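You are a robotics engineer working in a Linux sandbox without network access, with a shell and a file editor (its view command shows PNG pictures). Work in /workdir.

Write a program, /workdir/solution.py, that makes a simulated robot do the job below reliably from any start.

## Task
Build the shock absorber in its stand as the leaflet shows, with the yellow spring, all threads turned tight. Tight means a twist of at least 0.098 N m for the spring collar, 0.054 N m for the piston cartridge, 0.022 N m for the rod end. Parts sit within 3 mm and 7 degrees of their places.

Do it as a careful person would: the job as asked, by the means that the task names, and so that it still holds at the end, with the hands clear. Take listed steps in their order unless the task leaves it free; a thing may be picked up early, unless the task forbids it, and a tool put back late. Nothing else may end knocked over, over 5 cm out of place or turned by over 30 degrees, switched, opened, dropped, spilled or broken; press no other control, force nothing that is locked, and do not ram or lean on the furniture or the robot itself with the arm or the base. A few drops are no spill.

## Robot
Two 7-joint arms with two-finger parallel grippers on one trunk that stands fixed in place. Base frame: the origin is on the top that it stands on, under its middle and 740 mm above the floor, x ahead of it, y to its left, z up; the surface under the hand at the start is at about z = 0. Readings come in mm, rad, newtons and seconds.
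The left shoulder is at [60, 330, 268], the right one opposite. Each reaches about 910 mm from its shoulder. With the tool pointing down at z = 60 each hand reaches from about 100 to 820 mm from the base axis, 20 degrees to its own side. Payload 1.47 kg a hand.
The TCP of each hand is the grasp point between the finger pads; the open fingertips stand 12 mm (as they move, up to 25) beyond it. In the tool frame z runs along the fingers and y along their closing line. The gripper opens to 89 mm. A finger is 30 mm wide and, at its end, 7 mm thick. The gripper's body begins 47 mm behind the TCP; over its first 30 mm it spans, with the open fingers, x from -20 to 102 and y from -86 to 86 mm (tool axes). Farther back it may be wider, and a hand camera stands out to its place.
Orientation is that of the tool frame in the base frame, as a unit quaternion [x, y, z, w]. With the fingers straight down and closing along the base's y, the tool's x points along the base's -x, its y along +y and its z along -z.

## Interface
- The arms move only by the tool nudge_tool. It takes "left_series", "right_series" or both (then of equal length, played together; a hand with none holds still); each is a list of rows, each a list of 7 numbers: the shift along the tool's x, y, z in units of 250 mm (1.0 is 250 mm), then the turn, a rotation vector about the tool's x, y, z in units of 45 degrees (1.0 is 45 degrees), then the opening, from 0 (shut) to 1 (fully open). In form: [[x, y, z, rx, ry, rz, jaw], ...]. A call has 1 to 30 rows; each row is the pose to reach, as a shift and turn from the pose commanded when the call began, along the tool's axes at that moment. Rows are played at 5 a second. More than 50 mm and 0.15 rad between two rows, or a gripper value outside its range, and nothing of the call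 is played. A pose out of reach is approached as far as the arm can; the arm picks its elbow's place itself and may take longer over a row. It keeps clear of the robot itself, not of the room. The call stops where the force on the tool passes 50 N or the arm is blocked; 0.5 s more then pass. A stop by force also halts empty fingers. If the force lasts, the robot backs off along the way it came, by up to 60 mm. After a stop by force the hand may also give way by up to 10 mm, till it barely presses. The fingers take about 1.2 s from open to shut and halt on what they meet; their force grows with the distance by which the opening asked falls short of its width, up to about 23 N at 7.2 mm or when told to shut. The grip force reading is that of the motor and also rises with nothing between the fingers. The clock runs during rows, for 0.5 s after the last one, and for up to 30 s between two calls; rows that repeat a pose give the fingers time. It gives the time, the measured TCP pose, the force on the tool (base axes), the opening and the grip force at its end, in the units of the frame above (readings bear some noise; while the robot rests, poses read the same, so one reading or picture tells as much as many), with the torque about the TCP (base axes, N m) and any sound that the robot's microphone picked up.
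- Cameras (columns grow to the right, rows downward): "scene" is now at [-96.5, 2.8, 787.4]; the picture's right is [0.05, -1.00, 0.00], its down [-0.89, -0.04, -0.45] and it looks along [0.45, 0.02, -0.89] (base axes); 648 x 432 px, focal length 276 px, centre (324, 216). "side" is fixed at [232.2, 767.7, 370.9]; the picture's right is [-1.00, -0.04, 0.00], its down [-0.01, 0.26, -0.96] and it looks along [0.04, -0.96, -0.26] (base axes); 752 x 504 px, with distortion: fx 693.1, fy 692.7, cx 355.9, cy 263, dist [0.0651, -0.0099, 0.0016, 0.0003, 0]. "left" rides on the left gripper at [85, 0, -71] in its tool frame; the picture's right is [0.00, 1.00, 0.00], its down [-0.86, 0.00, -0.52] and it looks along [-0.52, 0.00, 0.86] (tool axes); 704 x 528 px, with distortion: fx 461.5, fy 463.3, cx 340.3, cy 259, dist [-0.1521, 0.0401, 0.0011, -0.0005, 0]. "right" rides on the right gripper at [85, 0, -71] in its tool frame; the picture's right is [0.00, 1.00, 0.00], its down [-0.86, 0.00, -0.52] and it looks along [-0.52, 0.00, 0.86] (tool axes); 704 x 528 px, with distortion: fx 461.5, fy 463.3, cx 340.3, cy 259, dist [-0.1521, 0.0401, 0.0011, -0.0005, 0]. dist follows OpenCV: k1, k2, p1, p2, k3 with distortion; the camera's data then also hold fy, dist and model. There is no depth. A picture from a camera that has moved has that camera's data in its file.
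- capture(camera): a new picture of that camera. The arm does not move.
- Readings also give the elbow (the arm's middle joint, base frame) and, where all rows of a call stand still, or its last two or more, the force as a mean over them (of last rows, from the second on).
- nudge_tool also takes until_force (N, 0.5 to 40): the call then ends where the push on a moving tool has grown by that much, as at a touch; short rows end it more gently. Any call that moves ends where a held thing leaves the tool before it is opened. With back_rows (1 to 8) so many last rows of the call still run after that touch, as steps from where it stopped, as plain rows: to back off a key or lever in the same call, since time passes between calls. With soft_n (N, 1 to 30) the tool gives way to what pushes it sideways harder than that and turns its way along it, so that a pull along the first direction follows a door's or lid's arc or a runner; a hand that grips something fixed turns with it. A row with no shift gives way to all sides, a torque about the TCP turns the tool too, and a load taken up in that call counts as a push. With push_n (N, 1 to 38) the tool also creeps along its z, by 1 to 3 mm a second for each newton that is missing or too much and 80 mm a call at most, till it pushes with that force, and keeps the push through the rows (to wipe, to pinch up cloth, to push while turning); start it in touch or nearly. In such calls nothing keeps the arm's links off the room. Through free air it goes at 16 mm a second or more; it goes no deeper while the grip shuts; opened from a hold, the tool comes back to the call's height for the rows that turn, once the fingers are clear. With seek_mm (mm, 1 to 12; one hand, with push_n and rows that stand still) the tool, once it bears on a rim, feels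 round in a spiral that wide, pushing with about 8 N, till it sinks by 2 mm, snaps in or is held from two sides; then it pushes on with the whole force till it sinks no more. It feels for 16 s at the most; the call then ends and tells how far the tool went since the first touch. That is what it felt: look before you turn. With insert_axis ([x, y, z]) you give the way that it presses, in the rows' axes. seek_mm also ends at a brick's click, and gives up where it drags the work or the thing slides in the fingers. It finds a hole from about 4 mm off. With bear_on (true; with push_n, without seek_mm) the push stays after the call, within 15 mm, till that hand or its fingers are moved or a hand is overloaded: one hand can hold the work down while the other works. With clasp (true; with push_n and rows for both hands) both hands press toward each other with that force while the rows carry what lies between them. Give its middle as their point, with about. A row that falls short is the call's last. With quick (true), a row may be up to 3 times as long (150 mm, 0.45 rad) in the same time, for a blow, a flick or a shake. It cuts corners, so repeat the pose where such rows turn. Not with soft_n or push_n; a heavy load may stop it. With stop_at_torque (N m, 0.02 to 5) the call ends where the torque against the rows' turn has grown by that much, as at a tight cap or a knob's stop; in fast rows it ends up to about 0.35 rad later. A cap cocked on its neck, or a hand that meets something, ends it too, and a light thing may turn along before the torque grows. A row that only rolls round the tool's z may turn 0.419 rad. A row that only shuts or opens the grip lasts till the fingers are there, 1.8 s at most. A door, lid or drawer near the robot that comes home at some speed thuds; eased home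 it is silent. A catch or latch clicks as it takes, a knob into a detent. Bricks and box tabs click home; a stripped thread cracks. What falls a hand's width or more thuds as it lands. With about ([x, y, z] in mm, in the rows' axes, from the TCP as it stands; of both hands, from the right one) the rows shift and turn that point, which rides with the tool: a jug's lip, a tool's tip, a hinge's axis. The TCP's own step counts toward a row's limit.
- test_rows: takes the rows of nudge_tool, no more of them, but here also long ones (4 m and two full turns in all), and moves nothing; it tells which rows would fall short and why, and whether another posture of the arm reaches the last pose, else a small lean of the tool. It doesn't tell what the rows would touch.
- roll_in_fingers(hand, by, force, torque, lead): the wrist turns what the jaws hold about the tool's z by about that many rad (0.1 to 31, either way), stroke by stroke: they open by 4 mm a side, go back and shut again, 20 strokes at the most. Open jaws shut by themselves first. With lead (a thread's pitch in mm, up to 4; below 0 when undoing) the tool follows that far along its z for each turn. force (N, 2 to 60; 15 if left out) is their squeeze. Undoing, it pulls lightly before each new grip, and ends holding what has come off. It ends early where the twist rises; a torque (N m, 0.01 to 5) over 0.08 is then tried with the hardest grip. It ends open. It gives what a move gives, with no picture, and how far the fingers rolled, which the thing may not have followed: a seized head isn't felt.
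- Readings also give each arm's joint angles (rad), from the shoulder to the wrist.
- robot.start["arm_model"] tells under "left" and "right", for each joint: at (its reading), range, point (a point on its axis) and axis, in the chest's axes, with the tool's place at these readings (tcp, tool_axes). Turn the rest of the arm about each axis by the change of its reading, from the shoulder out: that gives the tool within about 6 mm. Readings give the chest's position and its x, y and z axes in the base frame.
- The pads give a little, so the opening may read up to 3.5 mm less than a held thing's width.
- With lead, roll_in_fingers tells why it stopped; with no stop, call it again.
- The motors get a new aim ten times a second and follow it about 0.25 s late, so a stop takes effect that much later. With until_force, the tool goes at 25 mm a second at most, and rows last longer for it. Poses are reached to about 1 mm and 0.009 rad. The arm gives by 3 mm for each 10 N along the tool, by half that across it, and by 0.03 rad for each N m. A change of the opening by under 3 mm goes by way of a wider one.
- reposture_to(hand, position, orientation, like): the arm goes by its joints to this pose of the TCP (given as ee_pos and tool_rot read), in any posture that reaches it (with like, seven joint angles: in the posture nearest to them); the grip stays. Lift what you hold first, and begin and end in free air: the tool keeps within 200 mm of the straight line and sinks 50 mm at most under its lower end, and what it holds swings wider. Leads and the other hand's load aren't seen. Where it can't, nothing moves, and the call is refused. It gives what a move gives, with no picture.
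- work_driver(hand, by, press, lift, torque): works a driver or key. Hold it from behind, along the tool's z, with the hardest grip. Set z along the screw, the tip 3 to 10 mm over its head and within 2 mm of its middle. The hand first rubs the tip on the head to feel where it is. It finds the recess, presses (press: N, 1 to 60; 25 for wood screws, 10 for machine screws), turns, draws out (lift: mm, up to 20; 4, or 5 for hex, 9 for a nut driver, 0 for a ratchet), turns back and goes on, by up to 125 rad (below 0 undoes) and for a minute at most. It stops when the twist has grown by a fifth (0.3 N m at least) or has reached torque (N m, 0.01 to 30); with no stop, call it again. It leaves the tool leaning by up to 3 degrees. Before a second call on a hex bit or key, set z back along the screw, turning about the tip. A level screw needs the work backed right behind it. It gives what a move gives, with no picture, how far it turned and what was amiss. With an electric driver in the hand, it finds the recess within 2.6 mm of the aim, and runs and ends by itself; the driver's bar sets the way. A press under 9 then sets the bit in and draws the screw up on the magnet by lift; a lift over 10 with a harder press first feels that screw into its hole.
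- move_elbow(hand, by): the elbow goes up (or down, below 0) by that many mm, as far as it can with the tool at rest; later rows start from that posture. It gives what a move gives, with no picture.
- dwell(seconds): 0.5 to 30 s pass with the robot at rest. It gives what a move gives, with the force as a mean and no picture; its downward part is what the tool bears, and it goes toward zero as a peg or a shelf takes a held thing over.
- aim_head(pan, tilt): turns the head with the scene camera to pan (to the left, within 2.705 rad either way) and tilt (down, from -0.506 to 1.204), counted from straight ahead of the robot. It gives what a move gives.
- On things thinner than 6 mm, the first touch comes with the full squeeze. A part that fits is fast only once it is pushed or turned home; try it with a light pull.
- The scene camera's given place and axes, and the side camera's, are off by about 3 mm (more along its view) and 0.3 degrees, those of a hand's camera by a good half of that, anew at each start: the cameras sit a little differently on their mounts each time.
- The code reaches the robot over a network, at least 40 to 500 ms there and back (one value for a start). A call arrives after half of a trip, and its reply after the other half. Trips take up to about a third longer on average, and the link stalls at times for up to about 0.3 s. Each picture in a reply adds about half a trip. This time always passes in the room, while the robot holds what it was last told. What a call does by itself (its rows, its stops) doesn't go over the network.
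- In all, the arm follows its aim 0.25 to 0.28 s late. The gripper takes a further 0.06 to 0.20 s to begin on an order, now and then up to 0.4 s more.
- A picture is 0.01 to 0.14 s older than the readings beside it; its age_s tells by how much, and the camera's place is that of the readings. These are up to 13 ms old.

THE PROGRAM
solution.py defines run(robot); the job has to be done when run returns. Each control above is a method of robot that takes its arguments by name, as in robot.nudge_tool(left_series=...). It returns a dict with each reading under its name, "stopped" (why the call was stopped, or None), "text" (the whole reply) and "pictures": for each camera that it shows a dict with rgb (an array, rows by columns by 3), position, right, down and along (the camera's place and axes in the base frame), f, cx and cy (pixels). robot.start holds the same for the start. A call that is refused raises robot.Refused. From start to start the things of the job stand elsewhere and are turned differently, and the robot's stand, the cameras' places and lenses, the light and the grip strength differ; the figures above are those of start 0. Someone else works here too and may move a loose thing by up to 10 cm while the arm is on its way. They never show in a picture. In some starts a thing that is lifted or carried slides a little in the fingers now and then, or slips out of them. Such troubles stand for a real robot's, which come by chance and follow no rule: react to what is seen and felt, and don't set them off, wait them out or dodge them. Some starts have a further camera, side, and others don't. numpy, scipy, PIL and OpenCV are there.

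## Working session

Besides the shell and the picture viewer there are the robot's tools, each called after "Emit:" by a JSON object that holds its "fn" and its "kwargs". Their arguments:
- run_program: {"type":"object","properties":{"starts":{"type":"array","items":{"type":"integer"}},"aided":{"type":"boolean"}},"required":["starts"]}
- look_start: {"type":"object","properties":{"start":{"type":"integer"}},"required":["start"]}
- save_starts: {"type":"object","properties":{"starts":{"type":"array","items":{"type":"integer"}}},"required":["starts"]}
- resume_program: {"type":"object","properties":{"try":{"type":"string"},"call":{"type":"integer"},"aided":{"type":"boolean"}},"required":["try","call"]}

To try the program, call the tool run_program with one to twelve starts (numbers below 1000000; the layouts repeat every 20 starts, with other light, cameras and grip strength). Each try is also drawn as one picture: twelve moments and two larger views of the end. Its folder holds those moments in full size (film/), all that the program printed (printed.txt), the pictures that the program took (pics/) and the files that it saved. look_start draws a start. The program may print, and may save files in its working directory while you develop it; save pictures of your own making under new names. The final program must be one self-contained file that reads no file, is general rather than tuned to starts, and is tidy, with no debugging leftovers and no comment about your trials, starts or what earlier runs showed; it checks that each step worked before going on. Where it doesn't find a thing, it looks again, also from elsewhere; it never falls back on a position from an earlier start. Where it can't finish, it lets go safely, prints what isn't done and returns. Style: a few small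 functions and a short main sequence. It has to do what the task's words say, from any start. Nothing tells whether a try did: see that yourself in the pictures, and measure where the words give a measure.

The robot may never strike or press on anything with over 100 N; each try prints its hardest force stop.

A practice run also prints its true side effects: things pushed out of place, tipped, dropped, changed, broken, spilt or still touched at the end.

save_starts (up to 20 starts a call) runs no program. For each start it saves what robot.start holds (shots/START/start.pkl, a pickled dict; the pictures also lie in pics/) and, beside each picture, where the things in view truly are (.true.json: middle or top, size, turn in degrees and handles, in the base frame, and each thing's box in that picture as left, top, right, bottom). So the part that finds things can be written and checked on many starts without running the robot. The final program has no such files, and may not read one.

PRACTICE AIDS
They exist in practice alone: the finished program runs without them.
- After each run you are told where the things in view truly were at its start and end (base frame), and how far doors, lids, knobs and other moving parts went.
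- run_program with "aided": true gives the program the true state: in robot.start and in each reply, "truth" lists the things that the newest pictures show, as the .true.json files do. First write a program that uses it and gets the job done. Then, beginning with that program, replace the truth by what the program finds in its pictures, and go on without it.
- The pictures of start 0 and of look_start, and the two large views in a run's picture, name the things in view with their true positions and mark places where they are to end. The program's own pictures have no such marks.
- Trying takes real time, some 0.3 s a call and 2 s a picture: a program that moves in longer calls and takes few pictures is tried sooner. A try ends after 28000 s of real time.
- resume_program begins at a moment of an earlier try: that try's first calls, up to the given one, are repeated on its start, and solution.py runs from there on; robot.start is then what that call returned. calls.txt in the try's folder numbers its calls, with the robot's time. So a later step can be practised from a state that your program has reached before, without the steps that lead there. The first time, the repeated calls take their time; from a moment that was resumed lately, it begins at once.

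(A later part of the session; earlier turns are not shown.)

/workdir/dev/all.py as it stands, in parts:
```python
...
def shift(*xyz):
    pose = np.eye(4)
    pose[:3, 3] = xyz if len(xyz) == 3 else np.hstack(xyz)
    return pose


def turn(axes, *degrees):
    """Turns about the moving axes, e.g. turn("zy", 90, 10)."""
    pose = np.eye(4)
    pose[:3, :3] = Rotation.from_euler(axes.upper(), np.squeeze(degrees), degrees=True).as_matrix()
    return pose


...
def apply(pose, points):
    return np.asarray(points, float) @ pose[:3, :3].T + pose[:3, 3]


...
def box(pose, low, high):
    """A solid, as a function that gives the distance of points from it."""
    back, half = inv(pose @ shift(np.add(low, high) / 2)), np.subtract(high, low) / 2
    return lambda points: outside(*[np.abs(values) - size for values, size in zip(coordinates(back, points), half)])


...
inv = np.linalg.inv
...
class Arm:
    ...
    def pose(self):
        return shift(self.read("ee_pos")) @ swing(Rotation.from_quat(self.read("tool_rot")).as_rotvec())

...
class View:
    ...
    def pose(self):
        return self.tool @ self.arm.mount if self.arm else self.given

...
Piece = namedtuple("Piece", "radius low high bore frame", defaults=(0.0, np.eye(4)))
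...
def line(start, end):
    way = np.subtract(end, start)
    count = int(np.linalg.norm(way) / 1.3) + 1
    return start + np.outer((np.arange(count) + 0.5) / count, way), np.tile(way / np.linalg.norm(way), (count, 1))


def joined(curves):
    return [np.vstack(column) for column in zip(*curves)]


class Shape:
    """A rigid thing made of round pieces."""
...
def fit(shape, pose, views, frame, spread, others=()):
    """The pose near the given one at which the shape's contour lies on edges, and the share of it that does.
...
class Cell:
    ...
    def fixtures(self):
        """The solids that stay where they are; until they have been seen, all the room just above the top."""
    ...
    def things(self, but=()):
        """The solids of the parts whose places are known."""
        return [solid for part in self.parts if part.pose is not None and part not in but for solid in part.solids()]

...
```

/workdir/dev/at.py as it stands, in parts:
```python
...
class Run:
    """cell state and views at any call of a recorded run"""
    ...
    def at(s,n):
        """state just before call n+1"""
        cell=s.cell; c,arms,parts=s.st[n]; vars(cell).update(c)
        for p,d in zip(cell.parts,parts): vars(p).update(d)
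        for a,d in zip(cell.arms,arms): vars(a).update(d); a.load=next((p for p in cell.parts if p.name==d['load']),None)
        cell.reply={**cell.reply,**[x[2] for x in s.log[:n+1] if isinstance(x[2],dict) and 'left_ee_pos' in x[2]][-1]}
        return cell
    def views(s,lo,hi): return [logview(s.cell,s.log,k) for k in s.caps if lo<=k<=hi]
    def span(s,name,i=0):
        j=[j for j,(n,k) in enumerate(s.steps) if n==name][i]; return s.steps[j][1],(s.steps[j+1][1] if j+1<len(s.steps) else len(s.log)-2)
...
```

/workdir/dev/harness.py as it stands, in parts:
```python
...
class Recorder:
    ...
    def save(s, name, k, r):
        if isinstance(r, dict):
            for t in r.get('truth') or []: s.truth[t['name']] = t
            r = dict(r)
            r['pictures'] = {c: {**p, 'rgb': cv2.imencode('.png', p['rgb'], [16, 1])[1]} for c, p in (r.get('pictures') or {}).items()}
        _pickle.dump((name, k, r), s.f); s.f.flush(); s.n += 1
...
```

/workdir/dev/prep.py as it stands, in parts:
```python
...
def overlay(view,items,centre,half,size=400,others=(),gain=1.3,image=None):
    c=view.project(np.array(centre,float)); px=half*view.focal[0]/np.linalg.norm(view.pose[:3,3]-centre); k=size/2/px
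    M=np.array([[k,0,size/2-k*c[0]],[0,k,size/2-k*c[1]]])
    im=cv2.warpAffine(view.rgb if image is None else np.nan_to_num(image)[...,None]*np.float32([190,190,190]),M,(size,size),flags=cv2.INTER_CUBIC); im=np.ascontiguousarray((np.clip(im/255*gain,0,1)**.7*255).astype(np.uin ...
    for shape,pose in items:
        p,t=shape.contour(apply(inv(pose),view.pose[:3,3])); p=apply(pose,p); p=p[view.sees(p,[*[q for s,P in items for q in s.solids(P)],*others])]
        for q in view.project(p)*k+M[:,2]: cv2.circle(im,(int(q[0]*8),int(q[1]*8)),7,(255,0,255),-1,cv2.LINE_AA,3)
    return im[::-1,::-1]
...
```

Emit:
{"fn": "run_program", "kwargs": {"starts": [40,41,42,44,45,47,49,50,52,53,57,58]}}

```text
start 40: the program ran to its end; ended at 1185 s after 496 calls; force stops 0; side effects: none; picture: runs/030_start40/film.png
truly, at the start (base frame, mm): shock body middle [274.0, 26.0, 47.0], turned -90.0 degrees; bump stop middle [395.0, -274.0, 14.0], turned -87.0 degrees; yellow spring middle [438.0, 120.0, 39.0], turned 171.0 degrees; spring cup middle [427.0, -175.0, 10.0], turned 104.0 degrees; spring collar middle [186.0, -177.0, 4.0], turned 116.0 degrees; piston cartridge middle [401.0, -235.0, 43.0], turned 123.0 degrees; rod end middle [391.0, 168.0, 13.0], turned 89.0 degrees; shock leaflet middle [607.0, -146.0, 133.0], turned -94.0 degrees; green spring middle [359.0, -269.0, 48.0], turned -90.0 degrees; shock board middle [319.0, -84.0, 12.0], turned -90.0 degrees; shock stand middle [289.0, -84.0, 21.0], turned -90.0 degrees
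truly, at the end (base frame, mm): shock body middle [289.0, -84.0, 51.0], turned 87.0 degrees; bump stop middle [290.0, -85.0, 106.0], turned 114.0 degrees; yellow spring middle [290.0, -84.0, 86.0], turned -63.0 degrees; spring cup middle [290.0, -85.0, 127.0], turned 124.0 degrees; spring collar middle [289.0, -84.0, 43.0], turned -56.0 degrees; piston cartridge middle [289.0, -85.0, 107.0], turned 99.0 degrees; rod end middle [289.0, -85.0, 145.0], turned -89.0 degrees; green spring middle [359.0, -269.0, 48.0], turned -90.0 degrees
The shock absorber is built. 0 retries 371 MB 148 s

start 41: the program ran to its end; ended at 1594 s after 621 calls; force stops 0; side effects: none; picture: runs/030_start41/film.png
truly, at the start (base frame, mm): shock body middle [274.0, -24.0, 47.0], turned -90.0 degrees; bump stop middle [398.0, 45.0, 14.0], turned -127.0 degrees; yellow spring middle [176.0, -84.0, 13.0], turned 91.0 degrees; spring cup middle [214.0, -153.0, 12.0], turned -122.0 degrees; spring collar middle [398.0, 97.0, 13.0], turned -65.0 degrees; piston cartridge middle [341.0, -246.0, 43.0], turned 37.0 degrees; rod end middle [386.0, -280.0, 22.0], turned 77.0 degrees; green spring middle [359.0, -319.0, 48.0], turned -90.0 degrees; shock leaflet middle [596.0, -160.0, 133.0], turned -86.0 degrees; shock stand middle [289.0, -134.0, 21.0], turned -90.0 degrees; shock board middle [319.0, -134.0, 12.0], turned -90.0 degrees
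truly, at the end (base frame, mm): shock body middle [289.0, -133.0, 51.0], turned -93.0 degrees; bump stop middle [289.0, -132.0, 106.0], turned 91.0 degrees; yellow spring middle [290.0, -132.0, 86.0], turned 31.0 degrees; spring cup middle [289.0, -132.0, 127.0], turned -153.0 degrees; spring collar middle [289.0, -133.0, 43.0], turned 152.0 degrees; piston cartridge middle [289.0, -133.0, 107.0], turned 15.0 degrees; rod end middle [289.0, -132.0, 145.0], turned -89.0 degrees; green spring middle [359.0, -319.0, 48.0], turned -90.0 degrees; folded blue t-shirt middle [313.0, 615.0, 31.0], turned -89.0 degrees
The shock absorber is built. 1 retries 370 MB 159 s

start 42: the program ran to its end; ended at 1415 s after 637 calls; force stops 0; side effects: none; picture: runs/030_start42/film.png
truly, at the start (base frame, mm): shock body middle [274.0, -24.0, 47.0], turned -90.0 degrees; bump stop middle [335.0, -205.0, 14.0], turned 163.0 degrees; yellow spring middle [202.0, -162.0, 39.0], turned -71.0 degrees; spring cup middle [184.0, -248.0, 6.0], turned 21.0 degrees; spring collar middle [403.0, 92.0, 13.0], turned -129.0 degrees; piston cartridge middle [244.0, 74.0, 43.0], turned 19.0 degrees; rod end middle [229.0, -75.0, 22.0], turned 4.0 degrees; green spring middle [359.0, -319.0, 48.0], turned -90.0 degrees; shock leaflet middle [596.0, -119.0, 133.0], turned -99.0 degrees; shock stand middle [289.0, -134.0, 21.0], turned -90.0 degrees; shock board middle [319.0, -134.0, 12.0], turned -90.0 degrees
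truly, at the end (base frame, mm): shock body middle [289.0, -133.0, 51.0], turned 88.0 degrees; bump stop middle [290.0, -133.0, 106.0], turned 21.0 degrees; yellow spring middle [290.0, -133.0, 86.0], turned 87.0 degrees; spring cup middle [289.0, -133.0, 127.0], turned -89.0 degrees; spring collar middle [289.0, -133.0, 43.0], turned 136.0 degrees; piston cartridge middle [289.0, -133.0, 107.0], turned -46.0 degrees; rod end middle [289.0, -133.0, 145.0], turned 90.0 degrees; green spring middle [359.0, -319.0, 48.0], turned -90.0 degrees; folded blue t-shirt middle [313.0, 615.0, 31.0], turned -89.0 degrees
The shock absorber is built. 1 retries 372 MB 151 s

start 44: the program ran to its end; ended at 1453 s after 619 calls; force stops 0; side effects: none; picture: runs/030_start44/film.png
truly, at the start (base frame, mm): shock body middle [274.0, -24.0, 47.0], turned -90.0 degrees; bump stop middle [320.0, -353.0, 14.0], turned 92.0 degrees; yellow spring middle [405.0, 64.0, 48.0], turned 10.0 degrees; spring cup middle [163.0, -186.0, 6.0], turned 153.0 degrees; spring collar middle [376.0, -41.0, 13.0], turned 177.0 degrees; piston cartridge middle [286.0, -64.0, 43.0], turned -165.0 degrees; rod end middle [319.0, 121.0, 5.0], turned -12.0 degrees; shock stand middle [289.0, -134.0, 21.0], turned -90.0 degrees; shock board middle [319.0, -134.0, 12.0], turned -90.0 degrees; shock leaflet middle [593.0, -204.0, 133.0], turned -78.0 degrees; green spring middle [359.0, -319.0, 48.0], turned -90.0 degrees
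truly, at the end (base frame, mm): shock body middle [289.0, -134.0, 51.0], turned -92.0 degrees; bump stop middle [289.0, -135.0, 106.0], turned 44.0 degrees; yellow spring middle [290.0, -135.0, 86.0], turned 77.0 degrees; spring cup middle [289.0, -135.0, 127.0], turned 29.0 degrees; spring collar middle [289.0, -134.0, 43.0], turned -165.0 degrees; piston cartridge middle [289.0, -135.0, 107.0], turned -58.0 degrees; rod end middle [289.0, -136.0, 145.0], turned 86.0 degrees; green spring middle [359.0, -319.0, 48.0], turned -90.0 degrees; folded blue t-shirt middle [313.0, 615.0, 31.0], turned -89.0 degrees; shock leaflet middle [593.0, -204.0, 133.0], turned -78.0 degrees
The shock absorber is built. 0 retries 373 MB 155 s

start 45: the program ran to its end; ended at 671 s after 397 calls; force stops 0; side effects: none; picture: runs/030_start45/film.png
truly, at the start (base frame, mm): shock body middle [224.0, -24.0, 47.0], turned -90.0 degrees; bump stop middle [145.0, 34.0, 5.0], turned -56.0 degrees; yellow spring middle [117.0, -217.0, 39.0], turned -15.0 degrees; spring cup middle [359.0, -190.0, 15.0], turned 34.0 degrees; spring collar middle [215.0, -294.0, 13.0], turned -112.0 degrees; piston cartridge middle [394.0, -78.0, 34.0], turned -155.0 degrees; rod end middle [146.0, 97.0, 13.0], turned 154.0 degrees; shock leaflet middle [547.0, -59.0, 133.0], turned -94.0 degrees; green spring middle [309.0, -319.0, 48.0], turned -90.0 degrees; shock board middle [269.0, -134.0, 12.0], turned -90.0 degrees; shock stand middle [239.0, -134.0, 21.0], turned -90.0 degrees
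truly, at the end (base frame, mm): shock body middle [239.0, -133.0, 63.0], turned -137.0 degrees; bump stop middle [145.0, 34.0, 5.0], turned -56.0 degrees; yellow spring middle [117.0, -217.0, 39.0], turned -15.0 degrees; spring cup middle [359.0, -190.0, 15.0], turned 34.0 degrees; spring collar middle [215.0, -294.0, 13.0], turned -112.0 degrees; piston cartridge middle [394.0, -78.0, 34.0], turned -155.0 degrees; rod end middle [146.0, 97.0, 13.0], turned 154.0 degrees; green spring middle [309.0, -319.0, 48.0], turned -90.0 degrees; folded blue t-shirt middle [264.0, 615.0, 31.0], turned -89.0 degrees
Stopped: the shock body could not be built in. Not done: building in the shock body, building in the spring collar, building in the piston cartridge, building in the bump stop, building in the yellow spring, building in the spring cup, building in the rod end, setting it straight. 0 retries 327 MB 83 s

start 47: the program ran to its end; ended at 1774 s after 648 calls; force stops 0; side effects: none; picture: runs/030_start47/film.png
truly, at the start (base frame, mm): shock body middle [224.0, 126.0, 47.0], turned -90.0 degrees; bump stop middle [346.0, 129.0, 14.0], turned 30.0 degrees; yellow spring middle [106.0, -60.0, 39.0], turned -26.0 degrees; spring cup middle [144.0, 13.0, 6.0], turned -38.0 degrees; spring collar middle [362.0, 2.0, 13.0], turned -167.0 degrees; piston cartridge middle [309.0, -56.0, 43.0], turned 78.0 degrees; rod end middle [332.0, 180.0, 22.0], turned -56.0 degrees; green spring middle [309.0, -169.0, 48.0], turned -90.0 degrees; shock leaflet middle [543.0, 24.0, 133.0], turned -79.0 degrees; shock stand middle [239.0, 16.0, 21.0], turned -90.0 degrees; shock board middle [269.0, 16.0, 12.0], turned -90.0 degrees
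truly, at the end (base frame, mm): shock body middle [239.0, 15.0, 51.0], turned -94.0 degrees; bump stop middle [239.0, 13.0, 106.0], turned -119.0 degrees; yellow spring middle [240.0, 14.0, 86.0], turned -121.0 degrees; spring cup middle [73.0, 13.0, 6.0], turned -48.0 degrees; spring collar middle [239.0, 15.0, 43.0], turned 113.0 degrees; piston cartridge middle [239.0, 13.0, 107.0], turned 20.0 degrees; rod end middle [332.0, 180.0, 22.0], turned -56.0 degrees; green spring middle [309.0, -169.0, 48.0], turned -90.0 degrees
Stopped: the spring cup could not be built in. Not done: building in the spring cup, building in the rod end, setting it straight. 12 retries 373 MB 430 s

start 49: the program ran to its end; ended at 1399 s after 536 calls; force stops 0; side effects: none; picture: runs/030_start49/film.png
truly, at the start (base frame, mm): shock body middle [274.0, -24.0, 47.0], turned -90.0 degrees; bump stop middle [448.0, -19.0, 5.0], turned 0.0 degrees; yellow spring middle [278.0, 67.0, 48.0], turned -87.0 degrees; spring cup middle [208.0, -13.0, 8.0], turned -30.0 degrees; spring collar middle [356.0, 114.0, 10.0], turned -37.0 degrees; piston cartridge middle [326.0, 18.0, 43.0], turned 72.0 degrees; rod end middle [211.0, 92.0, 13.0], turned 66.0 degrees; shock leaflet middle [607.0, -81.0, 133.0], turned -100.0 degrees; green spring middle [359.0, -319.0, 48.0], turned -90.0 degrees; shock stand middle [289.0, -134.0, 21.0], turned -90.0 degrees; shock board middle [319.0, -134.0, 12.0], turned -90.0 degrees
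truly, at the end (base frame, mm): shock body middle [289.0, -133.0, 51.0], turned 88.0 degrees; bump stop middle [289.0, -133.0, 106.0], turned 175.0 degrees; yellow spring middle [289.0, -133.0, 86.0], turned 63.0 degrees; spring cup middle [289.0, -133.0, 127.0], turned -164.0 degrees; spring collar middle [289.0, -133.0, 43.0], turned 29.0 degrees; piston cartridge middle [289.0, -133.0, 107.0], turned 157.0 degrees; rod end middle [289.0, -132.0, 145.0], turned 92.0 degrees; green spring middle [359.0, -319.0, 48.0], turned -90.0 degrees; folded blue t-shirt middle [313.0, 615.0, 31.0], turned -89.0 degrees
The shock absorber is built. 0 retries 372 MB 138 s

start 50: the program ran to its end; ended at 1648 s after 773 calls; force stops 0; side effects: none; picture: runs/030_start50/film.png
truly, at the start (base frame, mm): shock body middle [274.0, 76.0, 47.0], turned -90.0 degrees; bump stop middle [404.0, -160.0, 14.0], turned -126.0 degrees; yellow spring middle [471.0, 12.0, 13.0], turned -92.0 degrees; spring cup middle [427.0, -84.0, 10.0], turned 56.0 degrees; spring collar middle [183.0, 142.0, 4.0], turned 2.0 degrees; piston cartridge middle [357.0, -260.0, 43.0], turned -129.0 degrees; rod end middle [436.0, 97.0, 5.0], turned 78.0 degrees; shock leaflet middle [603.0, -79.0, 133.0], turned -103.0 degrees; green spring middle [359.0, -219.0, 48.0], turned -90.0 degrees; shock board middle [319.0, -34.0, 12.0], turned -90.0 degrees; shock stand middle [289.0, -34.0, 21.0], turned -90.0 degrees
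truly, at the end (base frame, mm): shock body middle [289.0, -35.0, 51.0], turned -92.0 degrees; bump stop middle [289.0, -34.0, 106.0], turned 49.0 degrees; yellow spring middle [289.0, -34.0, 86.0], turned -14.0 degrees; spring cup middle [289.0, -35.0, 127.0], turned 63.0 degrees; spring collar middle [289.0, -35.0, 43.0], turned -179.0 degrees; piston cartridge middle [289.0, -35.0, 107.0], turned -174.0 degrees; rod end middle [289.0, -35.0, 145.0], turned -90.0 degrees; green spring middle [359.0, -219.0, 48.0], turned -90.0 degrees
The shock absorber is built. 3 retries 401 MB 236 s

start 52: the program ran to its end; ended at 1639 s after 599 calls; force stops 0; side effects: none; picture: runs/030_start52/film.png
truly, at the start (base frame, mm): shock body middle [174.0, 26.0, 47.0], turned -90.0 degrees; bump stop middle [125.0, 97.0, 14.0], turned 7.0 degrees; yellow spring middle [363.0, -121.0, 36.0], turned -81.0 degrees; spring cup middle [123.0, 26.0, 15.0], turned 54.0 degrees; spring collar middle [125.0, -38.0, 13.0], turned -168.0 degrees; piston cartridge middle [192.0, -301.0, 43.0], turned 66.0 degrees; rod end middle [176.0, -160.0, 22.0], turned -171.0 degrees; shock leaflet middle [467.0, -168.0, 133.0], turned -92.0 degrees; green spring middle [259.0, -269.0, 48.0], turned -90.0 degrees; shock board middle [219.0, -84.0, 12.0], turned -90.0 degrees; shock stand middle [189.0, -84.0, 21.0], turned -90.0 degrees
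truly, at the end (base frame, mm): shock body middle [189.0, -83.0, 51.0], turned 87.0 degrees; bump stop middle [189.0, -83.0, 106.0], turned -112.0 degrees; yellow spring middle [188.0, -83.0, 86.0], turned -75.0 degrees; spring cup middle [189.0, -83.0, 127.0], turned -76.0 degrees; spring collar middle [189.0, -83.0, 43.0], turned 33.0 degrees; piston cartridge middle [189.0, -83.0, 107.0], turned 167.0 degrees; rod end middle [189.0, -83.0, 145.0], turned 90.0 degrees; green spring middle [259.0, -269.0, 48.0], turned -90.0 degrees; shock leaflet middle [467.0, -168.0, 133.0], turned -92.0 degrees
The shock absorber is built. 1 retries 372 MB 177 s

start 53: the program ran to its end; ended at 1709 s after 683 calls; force stops 0; side effects: none; picture: runs/030_start53/film.png
truly, at the start (base frame, mm): shock body middle [224.0, 126.0, 47.0], turned -90.0 degrees; bump stop middle [328.0, -111.0, 14.0], turned 147.0 degrees; yellow spring middle [314.0, 189.0, 48.0], turned 50.0 degrees; spring cup middle [212.0, -272.0, 6.0], turned -173.0 degrees; spring collar middle [386.0, -42.0, 4.0], turned -148.0 degrees; piston cartridge middle [326.0, 86.0, 43.0], turned -67.0 degrees; rod end middle [120.0, 123.0, 13.0], turned 157.0 degrees; green spring middle [309.0, -169.0, 48.0], turned -90.0 degrees; shock leaflet middle [557.0, 32.0, 133.0], turned -79.0 degrees; shock stand middle [239.0, 16.0, 21.0], turned -90.0 degrees; shock board middle [269.0, 16.0, 12.0], turned -90.0 degrees
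truly, at the end (base frame, mm): shock body middle [239.0, 16.0, 51.0], turned -92.0 degrees; bump stop middle [239.0, 17.0, 106.0], turned -122.0 degrees; yellow spring middle [239.0, 16.0, 86.0], turned 176.0 degrees; spring cup middle [239.0, 17.0, 127.0], turned 75.0 degrees; spring collar middle [239.0, 16.0, 43.0], turned -176.0 degrees; piston cartridge middle [239.0, 17.0, 107.0], turned -113.0 degrees; rod end middle [239.0, 17.0, 145.0], turned -90.0 degrees; green spring middle [309.0, -169.0, 48.0], turned -90.0 degrees
The shock absorber is built. 1 retries 366 MB 145 s

start 57: the program ran to its end; ended at 1582 s after 631 calls; force stops 0; side effects: none; picture: runs/030_start57/film.png
truly, at the start (base frame, mm): shock body middle [174.0, 176.0, 47.0], turned -90.0 degrees; bump stop middle [97.0, 226.0, 5.0], turned 66.0 degrees; yellow spring middle [23.0, -127.0, 39.0], turned -15.0 degrees; spring cup middle [328.0, 56.0, 10.0], turned -171.0 degrees; spring collar middle [271.0, -8.0, 13.0], turned -155.0 degrees; piston cartridge middle [315.0, 224.0, 43.0], turned 21.0 degrees; rod end middle [342.0, 153.0, 13.0], turned -69.0 degrees; shock leaflet middle [474.0, 113.0, 133.0], turned -91.0 degrees; green spring middle [259.0, -119.0, 48.0], turned -90.0 degrees; shock board middle [219.0, 66.0, 12.0], turned -90.0 degrees; shock stand middle [189.0, 66.0, 21.0], turned -90.0 degrees
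truly, at the end (base frame, mm): shock body middle [189.0, 67.0, 51.0], turned -92.0 degrees; bump stop middle [189.0, 67.0, 106.0], turned -85.0 degrees; yellow spring middle [190.0, 67.0, 86.0], turned -61.0 degrees; spring cup middle [189.0, 67.0, 127.0], turned 173.0 degrees; spring collar middle [189.0, 67.0, 43.0], turned 1.0 degrees; piston cartridge middle [189.0, 67.0, 107.0], turned -92.0 degrees; rod end middle [189.0, 67.0, 145.0], turned -92.0 degrees; shock leaflet middle [474.0, 113.0, 133.0], turned -91.0 degrees; green spring middle [259.0, -119.0, 48.0], turned -90.0 degrees
The shock absorber is built. 4 retries 354 MB 312 s

start 58: the program ran to its end; ended at 1274 s after 537 calls; force stops 0; side effects: none; picture: runs/030_start58/film.png
truly, at the start (base frame, mm): shock body middle [274.0, -24.0, 47.0], turned -90.0 degrees; bump stop middle [178.0, -192.0, 5.0], turned 75.0 degrees; yellow spring middle [384.0, -79.0, 48.0], turned 72.0 degrees; spring cup middle [405.0, -303.0, 15.0], turned 36.0 degrees; spring collar middle [401.0, 89.0, 13.0], turned -106.0 degrees; piston cartridge middle [418.0, -158.0, 43.0], turned 64.0 degrees; rod end middle [271.0, 28.0, 22.0], turned -33.0 degrees; shock stand middle [289.0, -134.0, 21.0], turned -90.0 degrees; green spring middle [359.0, -319.0, 48.0], turned -90.0 degrees; shock board middle [319.0, -134.0, 12.0], turned -90.0 degrees; shock leaflet middle [590.0, -141.0, 133.0], turned -88.0 degrees
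truly, at the end (base frame, mm): shock body middle [289.0, -133.0, 51.0], turned 87.0 degrees; bump stop middle [289.0, -132.0, 106.0], turned -45.0 degrees; yellow spring middle [289.0, -133.0, 86.0], turned 159.0 degrees; spring cup middle [289.0, -132.0, 127.0], turned -149.0 degrees; spring collar middle [289.0, -133.0, 43.0], turned 151.0 degrees; piston cartridge middle [289.0, -132.0, 107.0], turned -47.0 degrees; rod end middle [289.0, -132.0, 145.0], turned 92.0 degrees; green spring middle [359.0, -319.0, 48.0], turned -90.0 degrees; folded blue t-shirt middle [313.0, 615.0, 31.0], turned -89.0 degrees
The shock absorber is built. 0 retries 373 MB 139 s
```

```bash
cd /workdir; sed -n '/===== shock body/,$p' runs/030_start45/out.txt | cut -c1-200 | head -70
```

```text
===== shock body 64 90.2
close shock body 1.41 [223.7, -23.8, 85.0] 180 None
approach shock body right pitch 180 lean 0 in tool [-0.    0.   -6.55] 23.4 0.0
last look 0.54 0.97 [ 0.2 -0.5  0. ]
[82] closed right t 154.7 [223.7, -23.9, 78.5] F [0.2, -0.6, 0.7] T [-0.02, 0.01, -0.03] w 23.7 20.8 
hold shock body 3 [0.43, 0.44, 0.43, 0.43] [ 0.27  0.18 -0.05] [ 0.17 -0.45  0.34]
hold shock body 3 [0.47, 0.46, 0.45, 0.45] [-0.01  0.01 -0.22] [-0.36  0.41 -0.44]
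[116] above left t 229.9 [239.4, -134.3, 114.2] F [-0.8, 0.0, -1.4] T [0.04, 0.02, 0.02] w 18.4 20.8 
[ 0.01 -0.13 34.35]
[117] entered left t 232.6 [239.5, -134.3, 106.1] F [0.2, 0.1, 0.1] T [0.01, 0.02, 0.0] w 18.4 20.8 
[ 0.11 -0.13 26.25]
[118] upright left t 233.7 [239.5, -134.3, 106.2] F [-0.4, 0.3, 0.1] T [0.0, 0.0, 0.0] w 18.4 20.8 
[119] low left t 235.1 [238.8, -134.4, 104.9] F [-0.3, 0.2, 0.8] T [0.03, 0.0, -0.02] w 18.4 21.0 stopped in row 3 (left hand): the force on the tool changed by as much as was asked; the c
[-0.59 -0.23 25.05] 13.0
[120] low left t 236.6 [238.9, -134.6, 104.9] F [1.0, 0.2, 1.0] T [0.02, 0.02, 0.01] w 18.4 21.1 stopped in row 4 (left hand): the force on the tool changed by as much as was asked; the c
[-0.49 -0.43 25.05] 13.0
inspect shock body 3 [(0.6, 24.4), (0.59, 24.3), (0.59, 24.3), (0.34, 14.3)] [ 0.04 -0.43 24.42] None
===== shock body 134 258.2
approach shock body right pitch 0 lean 1 in tool [ 0.  0. 80.] 18.2 0.0
[145] upright right t 279.5 [239.3, -134.4, 104.3] F [-0.4, -0.2, 0.4] T [-0.04, 0.09, 0.01] w 18.7 21.2 
[146] low right t 280.7 [239.8, -133.6, 104.4] F [0.5, -0.3, 0.1] T [-0.02, -0.02, 0.02] w 18.7 20.6 stopped in row 3 (right hand): the force on the tool changed by as much as was asked; the 
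[ 0.95  0.73 24.51] 13.0
[147] low right t 282.0 [240.0, -133.5, 104.3] F [0.8, -0.2, 0.1] T [0.0, -0.03, 0.02] w 18.7 21.5 stopped in row 3 (right hand): the force on the tool changed by as much as was asked; the 
[ 1.    0.78 24.41] 13.0
inspect shock body 3 [(0.56, 24.3), (0.54, 24.2), (0.52, 24.4), (0.28, 13.9)] [ 0.08  0.25 24.32] None
===== shock body 160 299.5
approach shock body right pitch 0 lean 2 in tool [ 0.   -0.   34.55] 23.4 0.0
[170] upright right t 319.6 [239.0, -134.7, 59.0] F [-1.3, 0.5, -0.1] T [-0.02, 0.01, -0.01] w 23.7 21.2 
[171] low right t 320.9 [239.0, -134.3, 59.0] F [-0.6, 0.8, 0.4] T [0.02, 0.0, -0.01] w 23.7 20.9 stopped in row 3 (right hand): the force on the tool changed by as much as was asked; the 
[-0.04  0.17 24.52] 13.0
[172] low right t 322.1 [238.9, -134.4, 58.9] F [-0.1, 0.1, 0.9] T [0.01, 0.01, 0.03] w 23.7 21.3 stopped in row 3 (right hand): the force on the tool changed by as much as was asked; the 
[-0.14  0.07 24.42] 13.0
inspect shock body 3 [(0.57, 24.6), (0.55, 24.7), (0.54, 24.6), (0.29, 14.1)] [ 0.08 -0.17 24.63] None
===== shock body 185 340.7
approach shock body right pitch 0 lean 2 in tool [ 0.  0. 80.] 18.2 0.0
[194] upright right t 356.4 [239.0, -133.9, 104.4] F [1.2, -0.4, 0.0] T [-0.04, 0.0, -0.02] w 18.8 20.8 
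[195] low right t 357.5 [239.4, -133.5, 104.3] F [-0.3, 0.1, 0.3] T [0.05, -0.08, 0.01] w 18.8 21.0 stopped in row 2 (right hand): the force on the tool changed by as much as was asked; the 
[ 0.34  0.78 24.6 ] 13.0
[196] low right t 358.9 [239.5, -134.0, 104.3] F [0.1, 0.1, 0.7] T [-0.02, 0.01, -0.01] w 18.8 20.7 stopped in row 3 (right hand): the force on the tool changed by as much as was asked; the 
[ 0.31  0.19 24.6 ] 13.0
inspect shock body 3 [(0.57, 24.4), (0.57, 24.3), (0.55, 24.5), (0.27, 13.7)] [ 0.   -0.64 24.38] None
===== shock body 209 376.3
approach shock body right pitch 0 lean 2 in tool [ 0.    0.   34.55] 23.4 0.0
[217] upright right t 394.0 [239.5, -133.9, 59.0] F [-0.9, -0.7, -0.2] T [-0.02, 0.05, -0.02] w 23.8 20.7 
[218] low right t 395.2 [239.5, -133.7, 59.0] F [-0.4, -0.1, 1.6] T [0.0, 0.03, 0.0] w 23.8 20.8 stopped in row 3 (right hand): the force on the tool changed by as much as was asked; the 
[ 0.26  0.21 24.45] 13.0
[219] low right t 396.5 [239.5, -133.7, 59.0] F [-0.3, 0.3, 0.6] T [-0.02, 0.04, -0.02] w 23.8 20.6 stopped in row 3 (right hand): the force on the tool changed by as much as was asked; the 
[ 0.26  0.14 24.45] 13.0
inspect shock body 3 [(0.52, 24.3), (0.51, 24.6), (0.5, 24.2), (0.27, 13.7)] [ 0.19  0.22 24.31] None
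===== shock body 232 414.6
approach shock body right pitch 0 lean 1 in tool [ 0.    0.   34.55] 23.4 0.0
[239] upright right t 428.8 [239.2, -134.4, 58.6] F [-1.0, 1.1, -0.4] T [0.02, 0.01, 0.02] w 23.5 21.3 
[240] low right t 429.9 [239.1, -134.4, 58.6] F [-0.3, -0.3, 0.2] T [0.0, 0.02, 0.0] w 23.5 21.3 stopped in row 2 (right hand): the force on the tool changed by as much as was asked; the 
[ 0.1  -0.56 24.31] 13.0
[241] low right t 431.1 [239.1, -134.4, 58.6] F [0.2, -1.5, 1.0] T [0.0, 0.01, -0.01] w 23.5 20.9 stopped in row 3 (right hand): the force on the tool changed by as much as was asked; the 
[ 0.1  -0.56 24.31] 13.0
inspect shock body 3 [(0.58, 24.5), (0.58, 24.6), (0.58, 24.4), (0.3, 14.2)] [ 0.3  -0.3  24.46] None
===== shock body 254 448.5
approach shock body right pitch 0 lean 1 in tool [ 0.   -0.   34.55] 23.4 0.0
[262] upright right t 464.2 [239.4, -133.5, 59.0] F [0.7, 0.2, 0.9] T [0.02, 0.03, -0.04] w 23.7 20.9 
[263] low right t 465.3 [239.4, -133.4, 58.9] F [-0.2, -0.2, 0.9] T [0.04, -0.01, 0.0] w 23.7 20.4 stopped in row 2 (right hand): the force on the tool changed by as much as was asked; the 
[ 0.16  0.51 24.45] 13.0
[264] low right t 466.5 [239.5, -133.3, 58.9] F [-0.6, 0.4, 1.6] T [0.01, 0.04, 0.0] w 23.7 20.6 stopped in row 3 (right hand): the force on the tool changed by as much as was asked; the 
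[ 0.26  0.61 24.45] 13.0
inspect shock body 3 [(0.58, 24.5), (0.56, 24.4), (0.55, 24.6), (0.3, 14.0)] [ 0.23  0.21 24.51] None
===== shock body 276 482.6
approach shock body right pitch 0 lean 1 in tool [ 0.  0. 80.] 18.2 0.0
[287] upright right t 500.0 [239.3, -134.5, 104.8] F [0.7, 0.3, 1.0] T [0.01, -0.01, -0.01] w 18.3 20.8 
[288] low right t 501.2 [239.5, -134.3, 104.7] F [0.5, -0.6, -0.4] T [-0.04, 0.01, 0.0] w 18.3 21.4 stopped in row 3 (right hand): the force on the tool changed by as much as was asked; the 
[ 0.39 -0.01 24.5 ] 13.0
```

```bash
cd /workdir; grep "^survey" runs/030_start47/out.txt | head -7 | cut -c1-200;  sed -n '/===== spring cup/,$p' runs/030_start47/out.txt | cut -c1-200 | head -70; for r in runs/030_*; do echo "## $r"; grep -c "===== straighten" $r/out.txt; grep "Trying again" $r/out.txt | sort | uniq -c; done
```

```text
survey shock body [(1.49, [224.0, 126.0, 85.0]), (1.49, [224.0, 126.0, 85.0]), (1.48, [224.0, 126.0, 85.0]), (0.41, [489.0, -68.0, 44.0])]
survey spring collar [(1.57, [363.0, 2.0, 15.0]), (1.47, [363.0, 2.0, 8.0])]
survey piston cartridge [(1.21, [309.0, -56.0, 8.0]), (1.2, [309.0, -56.0, 8.0]), (0.32, [117.0, -57.0, -1.0]), (0.29, [117.0, -57.0, -1.0]), (0.0, [0.0, 0.0, 0.0])]
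survey bump stop [(1.45, [346.0, 129.0, 19.0]), (0.78, [334.0, 179.0, 20.0]), (0.69, [487.0, -189.0, 15.0]), (0.61, [408.0, 205.0, 10.0]), (0.48, [420.0, 190.0, 14.0])]
survey yellow spring [(1.2, [107.0, -61.0, 79.0]), (0.75, [107.0, -60.0, -0.0]), (0.3, [309.0, -174.0, 87.0]), (0.0, [0.0, 0.0, 0.0])]
survey spring cup [(1.43, [144.0, 13.0, 0.0]), (0.94, [144.0, 19.0, 16.0]), (0.53, [332.0, 187.0, 20.0]), (0.48, [447.0, 25.0, 30.0]), (0.48, [485.0, -43.0, 48.0])]
survey rod end [(1.35, [332.0, 180.0, 9.0]), (0.78, [143.0, 26.0, 8.0]), (0.66, [148.0, 4.0, 17.0]), (0.46, [484.0, -34.0, 49.0]), (0.21, [42.0, 43.0, 25.0])]
===== spring cup 380 986.3
close spring cup 1.47 [143.8, 13.0, 0.1] 0 None
approach spring cup right pitch 0 lean 0 in tool [-6.    0.   30.05] 27.8 1.9
last look 0.77 0.81 [0.04 0.27 0.  ]
Trying again: the fingers did not close on the spring cup.
===== spring cup 408 1044.3
close spring cup 0.02 [144.1, 13.0, 0.1] 0 None
survey spring cup [(1.16, [73.0, 13.0, -0.0]), (0.95, [78.0, 12.0, 16.0]), (0.48, [485.0, -44.0, 47.0]), (0.46, [322.0, 182.0, 25.0]), (0.45, [241.0, -22.0, 42.0])]
close spring cup 1.2 [73.1, 13.3, 0.4] 0 None
rival rod end 0.77 [85.5, 5.4, 6.5]
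Trying again: the left arm found no way to its place.
===== spring cup 474 1194.5
close spring cup 1.36 [72.5, 13.3, -0.1] 0 None
Trying again: the left arm found no way to its place.
===== spring cup 493 1253.6
close spring cup 1.35 [72.6, 13.1, -0.2] 0 None
Trying again: no way to take the spring cup.
===== spring cup 508 1308.6
close spring cup 1.37 [72.6, 12.9, -0.1] 0 None
Trying again: no way to take the spring cup.
===== spring cup 523 1357.0
close spring cup 1.29 [72.5, 13.4, -0.4] 0 None
rival rod end 0.76 [68.4, 24.2, 7.7]
Trying again: no way to take the spring cup.
===== spring cup 538 1415.1
close spring cup 1.33 [72.7, 13.2, -0.0] 0 None
Trying again: no way to take the spring cup.
===== spring cup 556 1475.5
close spring cup 1.34 [72.7, 13.1, -0.0] 0 None
Trying again: no way to take the spring cup.
===== spring cup 574 1535.7
close spring cup 1.35 [72.6, 13.4, 0.1] 0 None
Trying again: no way to take the spring cup.
===== spring cup 592 1595.1
close spring cup 1.36 [72.7, 13.4, -0.0] 0 None
Trying again: no way to take the spring cup.
===== spring cup 610 1656.6
close spring cup 1.34 [72.6, 13.0, 0.2] 0 None
Trying again: no way to take the spring cup.
===== spring cup 628 1718.3
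close spring cup 1.39 [72.6, 13.0, -0.0] 0 None
Trying again: no way to take the spring cup.
Stopped: the spring cup could not be built in. Not done: building in the spring cup, building in the rod end, setting it straight.
## runs/030_start40
1
## runs/030_start41
1
      1 Trying again: the fingers did not close on the bump stop.
## runs/030_start42
3
      1 Trying again: the bump stop is no longer where it was.
## runs/030_start44
2
## runs/030_start45
0
## runs/030_start47
0
      9 Trying again: no way to take the spring cup.
      1 Trying again: the fingers did not close on the spring cup.
      2 Trying again: the left arm found no way to its place.
## runs/030_start49
1
## runs/030_start50
1
      1 Trying again: no way to hand the rod end over.
      1 Trying again: the fingers did not close on the rod end.
      1 Trying again: the spring cup is not to be seen.
## runs/030_start52
1
      1 Trying again: the fingers did not close on the spring cup.
## runs/030_start53
4
      1 Trying again: the fingers did not close on the spring collar.
## runs/030_start57
2
      1 Trying again: the bump stop is no longer where it was.
      3 Trying again: the left arm found no way to its place.
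## runs/030_start58
1
```

```bash
cd /workdir/dev; python - <<'EOF'
from at import *
import builtins; P=builtins.print
R=Run('030_start45')
P([k for k in R.caps if 60<k<135])
cell=R.at(76); body=cell.parts[0]; P(body.pose)
cell=R.at(64); P(body.pose)
ims=[]
for n,lo,hi in ((78,66,76),(100,86,97),(116,104,114)):
    cell=R.at(n); pose=body.pose.copy()
    for v in R.views(lo,hi)[-3:]:
        cell=R.at(n)
        if n>80:
            a=[a for a in cell.arms if a.load][0]; hold=a.hold; side=a.side
            c2=R.at(v.k); pose=[a for a in c2.arms if a.side==side][0].pose@hold
        ims.append(overlay(v,[(body,pose)],apply(pose,[0,0,14]),28,size=380))
save('m.png',ims,3)
EOF
```

```text
[63, 68, 71, 75, 79, 86, 89, 92, 107, 110, 113, 126, 130, 134]
[[  0.69  -0.72   0.   223.67]
 [ -0.72  -0.69  -0.   -23.81]
 [  0.    -0.    -1.    85.01]
 [  0.     0.     0.     1.  ]]
[[  1.    -0.04   0.   224.  ]
 [ -0.04  -1.    -0.   -24.06]
 [  0.     0.    -1.    85.06]
 [  0.     0.     0.     1.  ]]
```

View /workdir/dev/m.png

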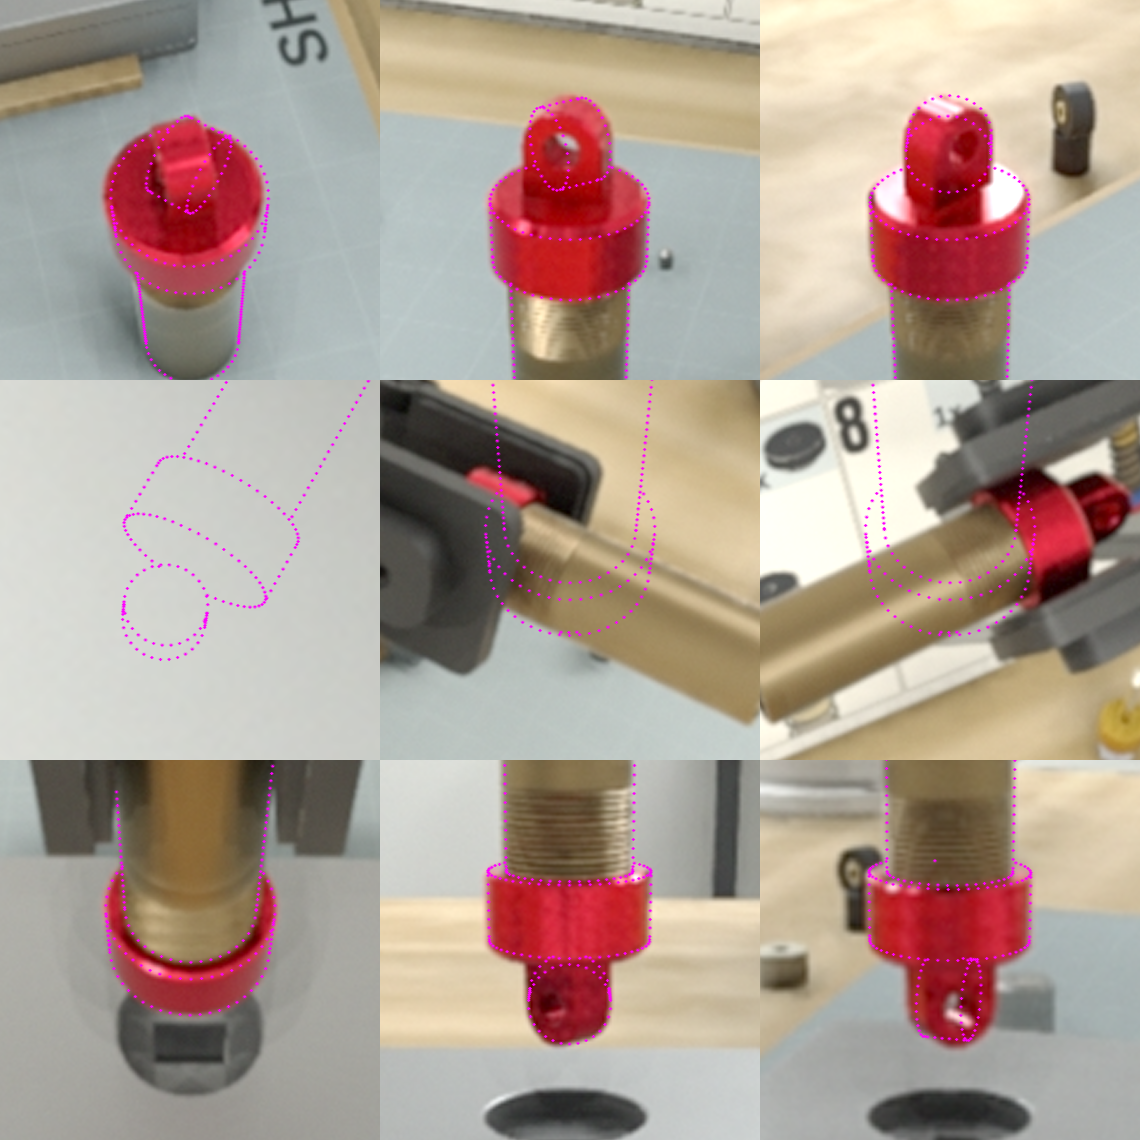

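```bash
cd /workdir/dev; cat > t_eye.py <<'EOF'
from at import *
import builtins; P=builtins.print
class Eye(Shape):
    def solids(s,pose): return super().solids(pose)+[box(pose,(-3.5,-5.9,6.6+2.8),(3.5,5.9,15.5))]
    def contour(s,eye):
        pts,tg=super().contour(eye); keep=(pts[:,2]<6.7)|(np.hypot(pts[:,1],pts[:,2]-6.6)<4)
        return joined([(pts[keep],tg[keep])]+[line((x,y,6.6),(x,y,15.5)) for x in(-3.35,3.35) for y in(-6,6)]+[line((x,-6,15.4),(x,6,15.4)) for x in(-3.4,3.4)]*BASE+[line((-3.35,y,15.4),(3.35,y,15.4)) for y in(-6.05,6.05)]*BASE)
BASE=1
fr=shift(0,0,6.6)@turn('y',90)
models={'disc':Shape([Piece(6,-3.35,3.35,0,fr)]),'hole':Shape([Piece(6,-3.35,3.35,2.5,fr)]),'full':Eye([Piece(6,-3.35,3.35,2.5,fr)])}
def scan(model,body,pose,views,others):
    others=others+Shape(body.pieces[1:]).solids(pose); out=[]
    for spin in range(0,180,15):
        p,s=fit(model,pose@turn('z',spin),views,pose,[.25,.25,.25,0,0,6],others); d=inv(pose)@p
        out.append((s,(np.degrees(np.arctan2(d[1,0],d[0,0]))+90)%180-90))
    return out
def report(out,true):
    e=lambda a:(a-true+90)%180-90
    s,a=max(out); rival=max([t for t in out if abs(e(t[1]))>12]); good=max([t for t in out if abs(e(t[1]))<=12],default=(0,0))
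    return f"{e(a):6.1f} {good[0]:.2f}/{rival[0]:.2f}"
for run in sorted(glob.glob('../runs/025_*')+glob.glob('../runs/030_*'))[int(sys.argv[1])::2]:
    name=run.split('/')[-1]; R=Run(name); lo,hi=R.span('shock body'); body=R.cell.parts[0]
    caps=[k for k in R.caps if lo<k<hi]
    closed=[int(l[1:].split(']')[0]) for l in R.out if '] closed' in l][0]; above=[int(l[1:].split(']')[0]) for l in R.out if '] above' in l][0]
    ks=[k for k in caps if k<closed][-4:-1]; n=[k for k in caps if k<closed][-1]
    cell=R.at(n-1); pose=body.pose.copy(); others=cell.fixtures()+cell.things(but=[body]); vs=R.views(ks[0],ks[-1])
    d=inv(pose)@turn('x',180); true=np.degrees(np.arctan2(d[1,0],d[0,0]))
    line_=f"{name} was {(-true+90)%180-90:5.1f} table "+' | '.join(report(scan(m,body,pose,vs,others),true) for m in models.values())
    ks=[k for k in caps if k<above][-3:]
    cell=R.at(above); a=[a for a in cell.arms if a.load][0]; hold=a.hold.copy(); cell=R.at(ks[-1]); pose=a.pose@hold; vs=R.views(ks[0],ks[-1])
    true2=0 if 'start45' not in name else -true
    P(line_,'  hand',' | '.join(report(scan(m,body,pose,vs,others),true2) for m in models.values()),flush=True)
EOF
OMP_NUM_THREADS=1 python t_eye.py 0 > /tmp/e0.txt 2>&1 & cd /workdir/dev; OMP_NUM_THREADS=1 python t_eye.py 1 > /tmp/e1.txt 2>&1; wait; cat /tmp/e0.txt /tmp/e1.txt
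```

```text
025_start14 was  -1.0 table   -1.1 0.39/0.19 |   -1.4 0.42/0.18 |   -0.6 0.48/0.22   hand   -1.1 0.46/0.34 |   -1.8 0.51/0.27 |   -1.8 0.61/0.29
025_start26 was  -1.2 table   -2.3 0.44/0.18 |   -2.5 0.45/0.17 |   -2.5 0.48/0.18   hand    0.1 0.53/0.34 |    0.2 0.54/0.29 |    0.0 0.58/0.30
025_start3 was  -1.0 table   -0.7 0.47/0.25 |   -1.3 0.42/0.19 |   -0.3 0.41/0.20   hand   -0.8 0.46/0.34 |   -1.7 0.43/0.29 |   -1.7 0.52/0.31
025_start32 was  -1.9 table   -2.9 0.42/0.22 |   -2.4 0.42/0.20 |   -1.7 0.45/0.23   hand   -1.2 0.47/0.40 |    0.5 0.44/0.39 |    1.2 0.51/0.38
025_start37 was  -0.6 table   -0.7 0.60/0.18 |   -0.6 0.57/0.18 |    0.1 0.56/0.19   hand    0.6 0.45/0.30 |    0.9 0.42/0.29 |    1.6 0.47/0.30
030_start40 was  -3.6 table   -3.5 0.35/0.23 |   -4.1 0.34/0.25 |   -2.6 0.36/0.26   hand   14.3 0.43/0.46 |   14.8 0.38/0.44 |   14.5 0.46/0.47
030_start42 was   3.0 table    2.1 0.45/0.21 |    1.3 0.48/0.20 |    1.7 0.54/0.23   hand   -0.0 0.62/0.27 |   -0.6 0.65/0.23 |   -0.7 0.66/0.27
030_start45 was  46.2 table    2.1 0.30/0.28 |    2.3 0.32/0.27 |    0.9 0.34/0.26   hand   87.3 0.29/0.47 |   87.4 0.24/0.45 |   87.6 0.30/0.48
030_start49 was  -0.7 table    0.4 0.43/0.33 |   -0.4 0.45/0.21 |    1.6 0.47/0.23   hand    0.4 0.56/0.31 |    0.2 0.59/0.26 |    0.4 0.64/0.27
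030_start52 was   1.8 table    1.9 0.38/0.25 |    1.4 0.42/0.28 |    1.6 0.45/0.20   hand   -0.1 0.57/0.45 |    0.3 0.56/0.45 |    0.4 0.60/0.47
030_start57 was   0.3 table   -0.1 0.45/0.25 |    0.7 0.48/0.17 |    0.8 0.51/0.20   hand   -0.0 0.60/0.48 |   -0.3 0.53/0.42 |   -0.0 0.58/0.49
025_start16 was  -1.1 table   -0.7 0.34/0.23 |   -1.3 0.35/0.24 |   -0.0 0.39/0.20   hand   -1.1 0.44/0.37 |   -2.0 0.46/0.32 |   -1.4 0.53/0.28
025_start28 was  -1.2 table   -0.6 0.37/0.17 |   -0.4 0.37/0.17 |   -1.8 0.36/0.18   hand    0.3 0.44/0.30 |    0.8 0.49/0.24 |    0.3 0.54/0.24
025_start31 was  -1.2 table   -1.5 0.42/0.18 |   -1.4 0.42/0.17 |   -1.9 0.45/0.22   hand   -1.3 0.42/0.36 |   -0.6 0.47/0.24 |   -1.5 0.53/0.27
025_start35 was  -2.6 table   -1.2 0.50/0.23 |   -1.6 0.52/0.21 |   -1.0 0.54/0.22   hand    0.4 0.66/0.36 |    0.6 0.64/0.27 |    0.4 0.70/0.30
025_start39 was  -1.9 table   -1.7 0.42/0.18 |   -1.0 0.44/0.17 |   -4.0 0.52/0.22   hand   -0.1 0.54/0.35 |    0.1 0.56/0.28 |   -0.1 0.61/0.30
030_start41 was  -0.7 table   -0.4 0.45/0.22 |   -0.6 0.46/0.22 |    0.3 0.48/0.24   hand    0.2 0.59/0.30 |    0.4 0.61/0.24 |    0.2 0.69/0.27
030_start44 was   1.9 table    1.0 0.33/0.30 |    0.4 0.33/0.28 |    0.5 0.33/0.32   hand    0.0 0.55/0.29 |    0.3 0.57/0.24 |    0.8 0.63/0.26
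030_start47 was  -1.6 table   -2.9 0.35/0.27 |   -2.3 0.35/0.26 |   -2.1 0.34/0.25   hand    2.1 0.39/0.33 |    2.4 0.42/0.24 |    1.8 0.50/0.38
030_start50 was  -1.3 table   -1.7 0.42/0.19 |   -1.9 0.43/0.19 |   -1.4 0.49/0.23   hand    1.2 0.49/0.33 |    1.4 0.52/0.28 |    1.6 0.56/0.29
030_start53 was  -1.6 table   -2.2 0.43/0.17 |   -2.4 0.42/0.15 |   -2.0 0.44/0.20   hand    0.5 0.50/0.35 |    1.4 0.48/0.28 |    0.7 0.55/0.33
030_start58 was   3.2 table    1.8 0.44/0.22 |    1.4 0.45/0.15 |    1.4 0.49/0.18   hand   -0.1 0.51/0.30 |   -0.1 0.51/0.21 |    0.1 0.64/0.31
```

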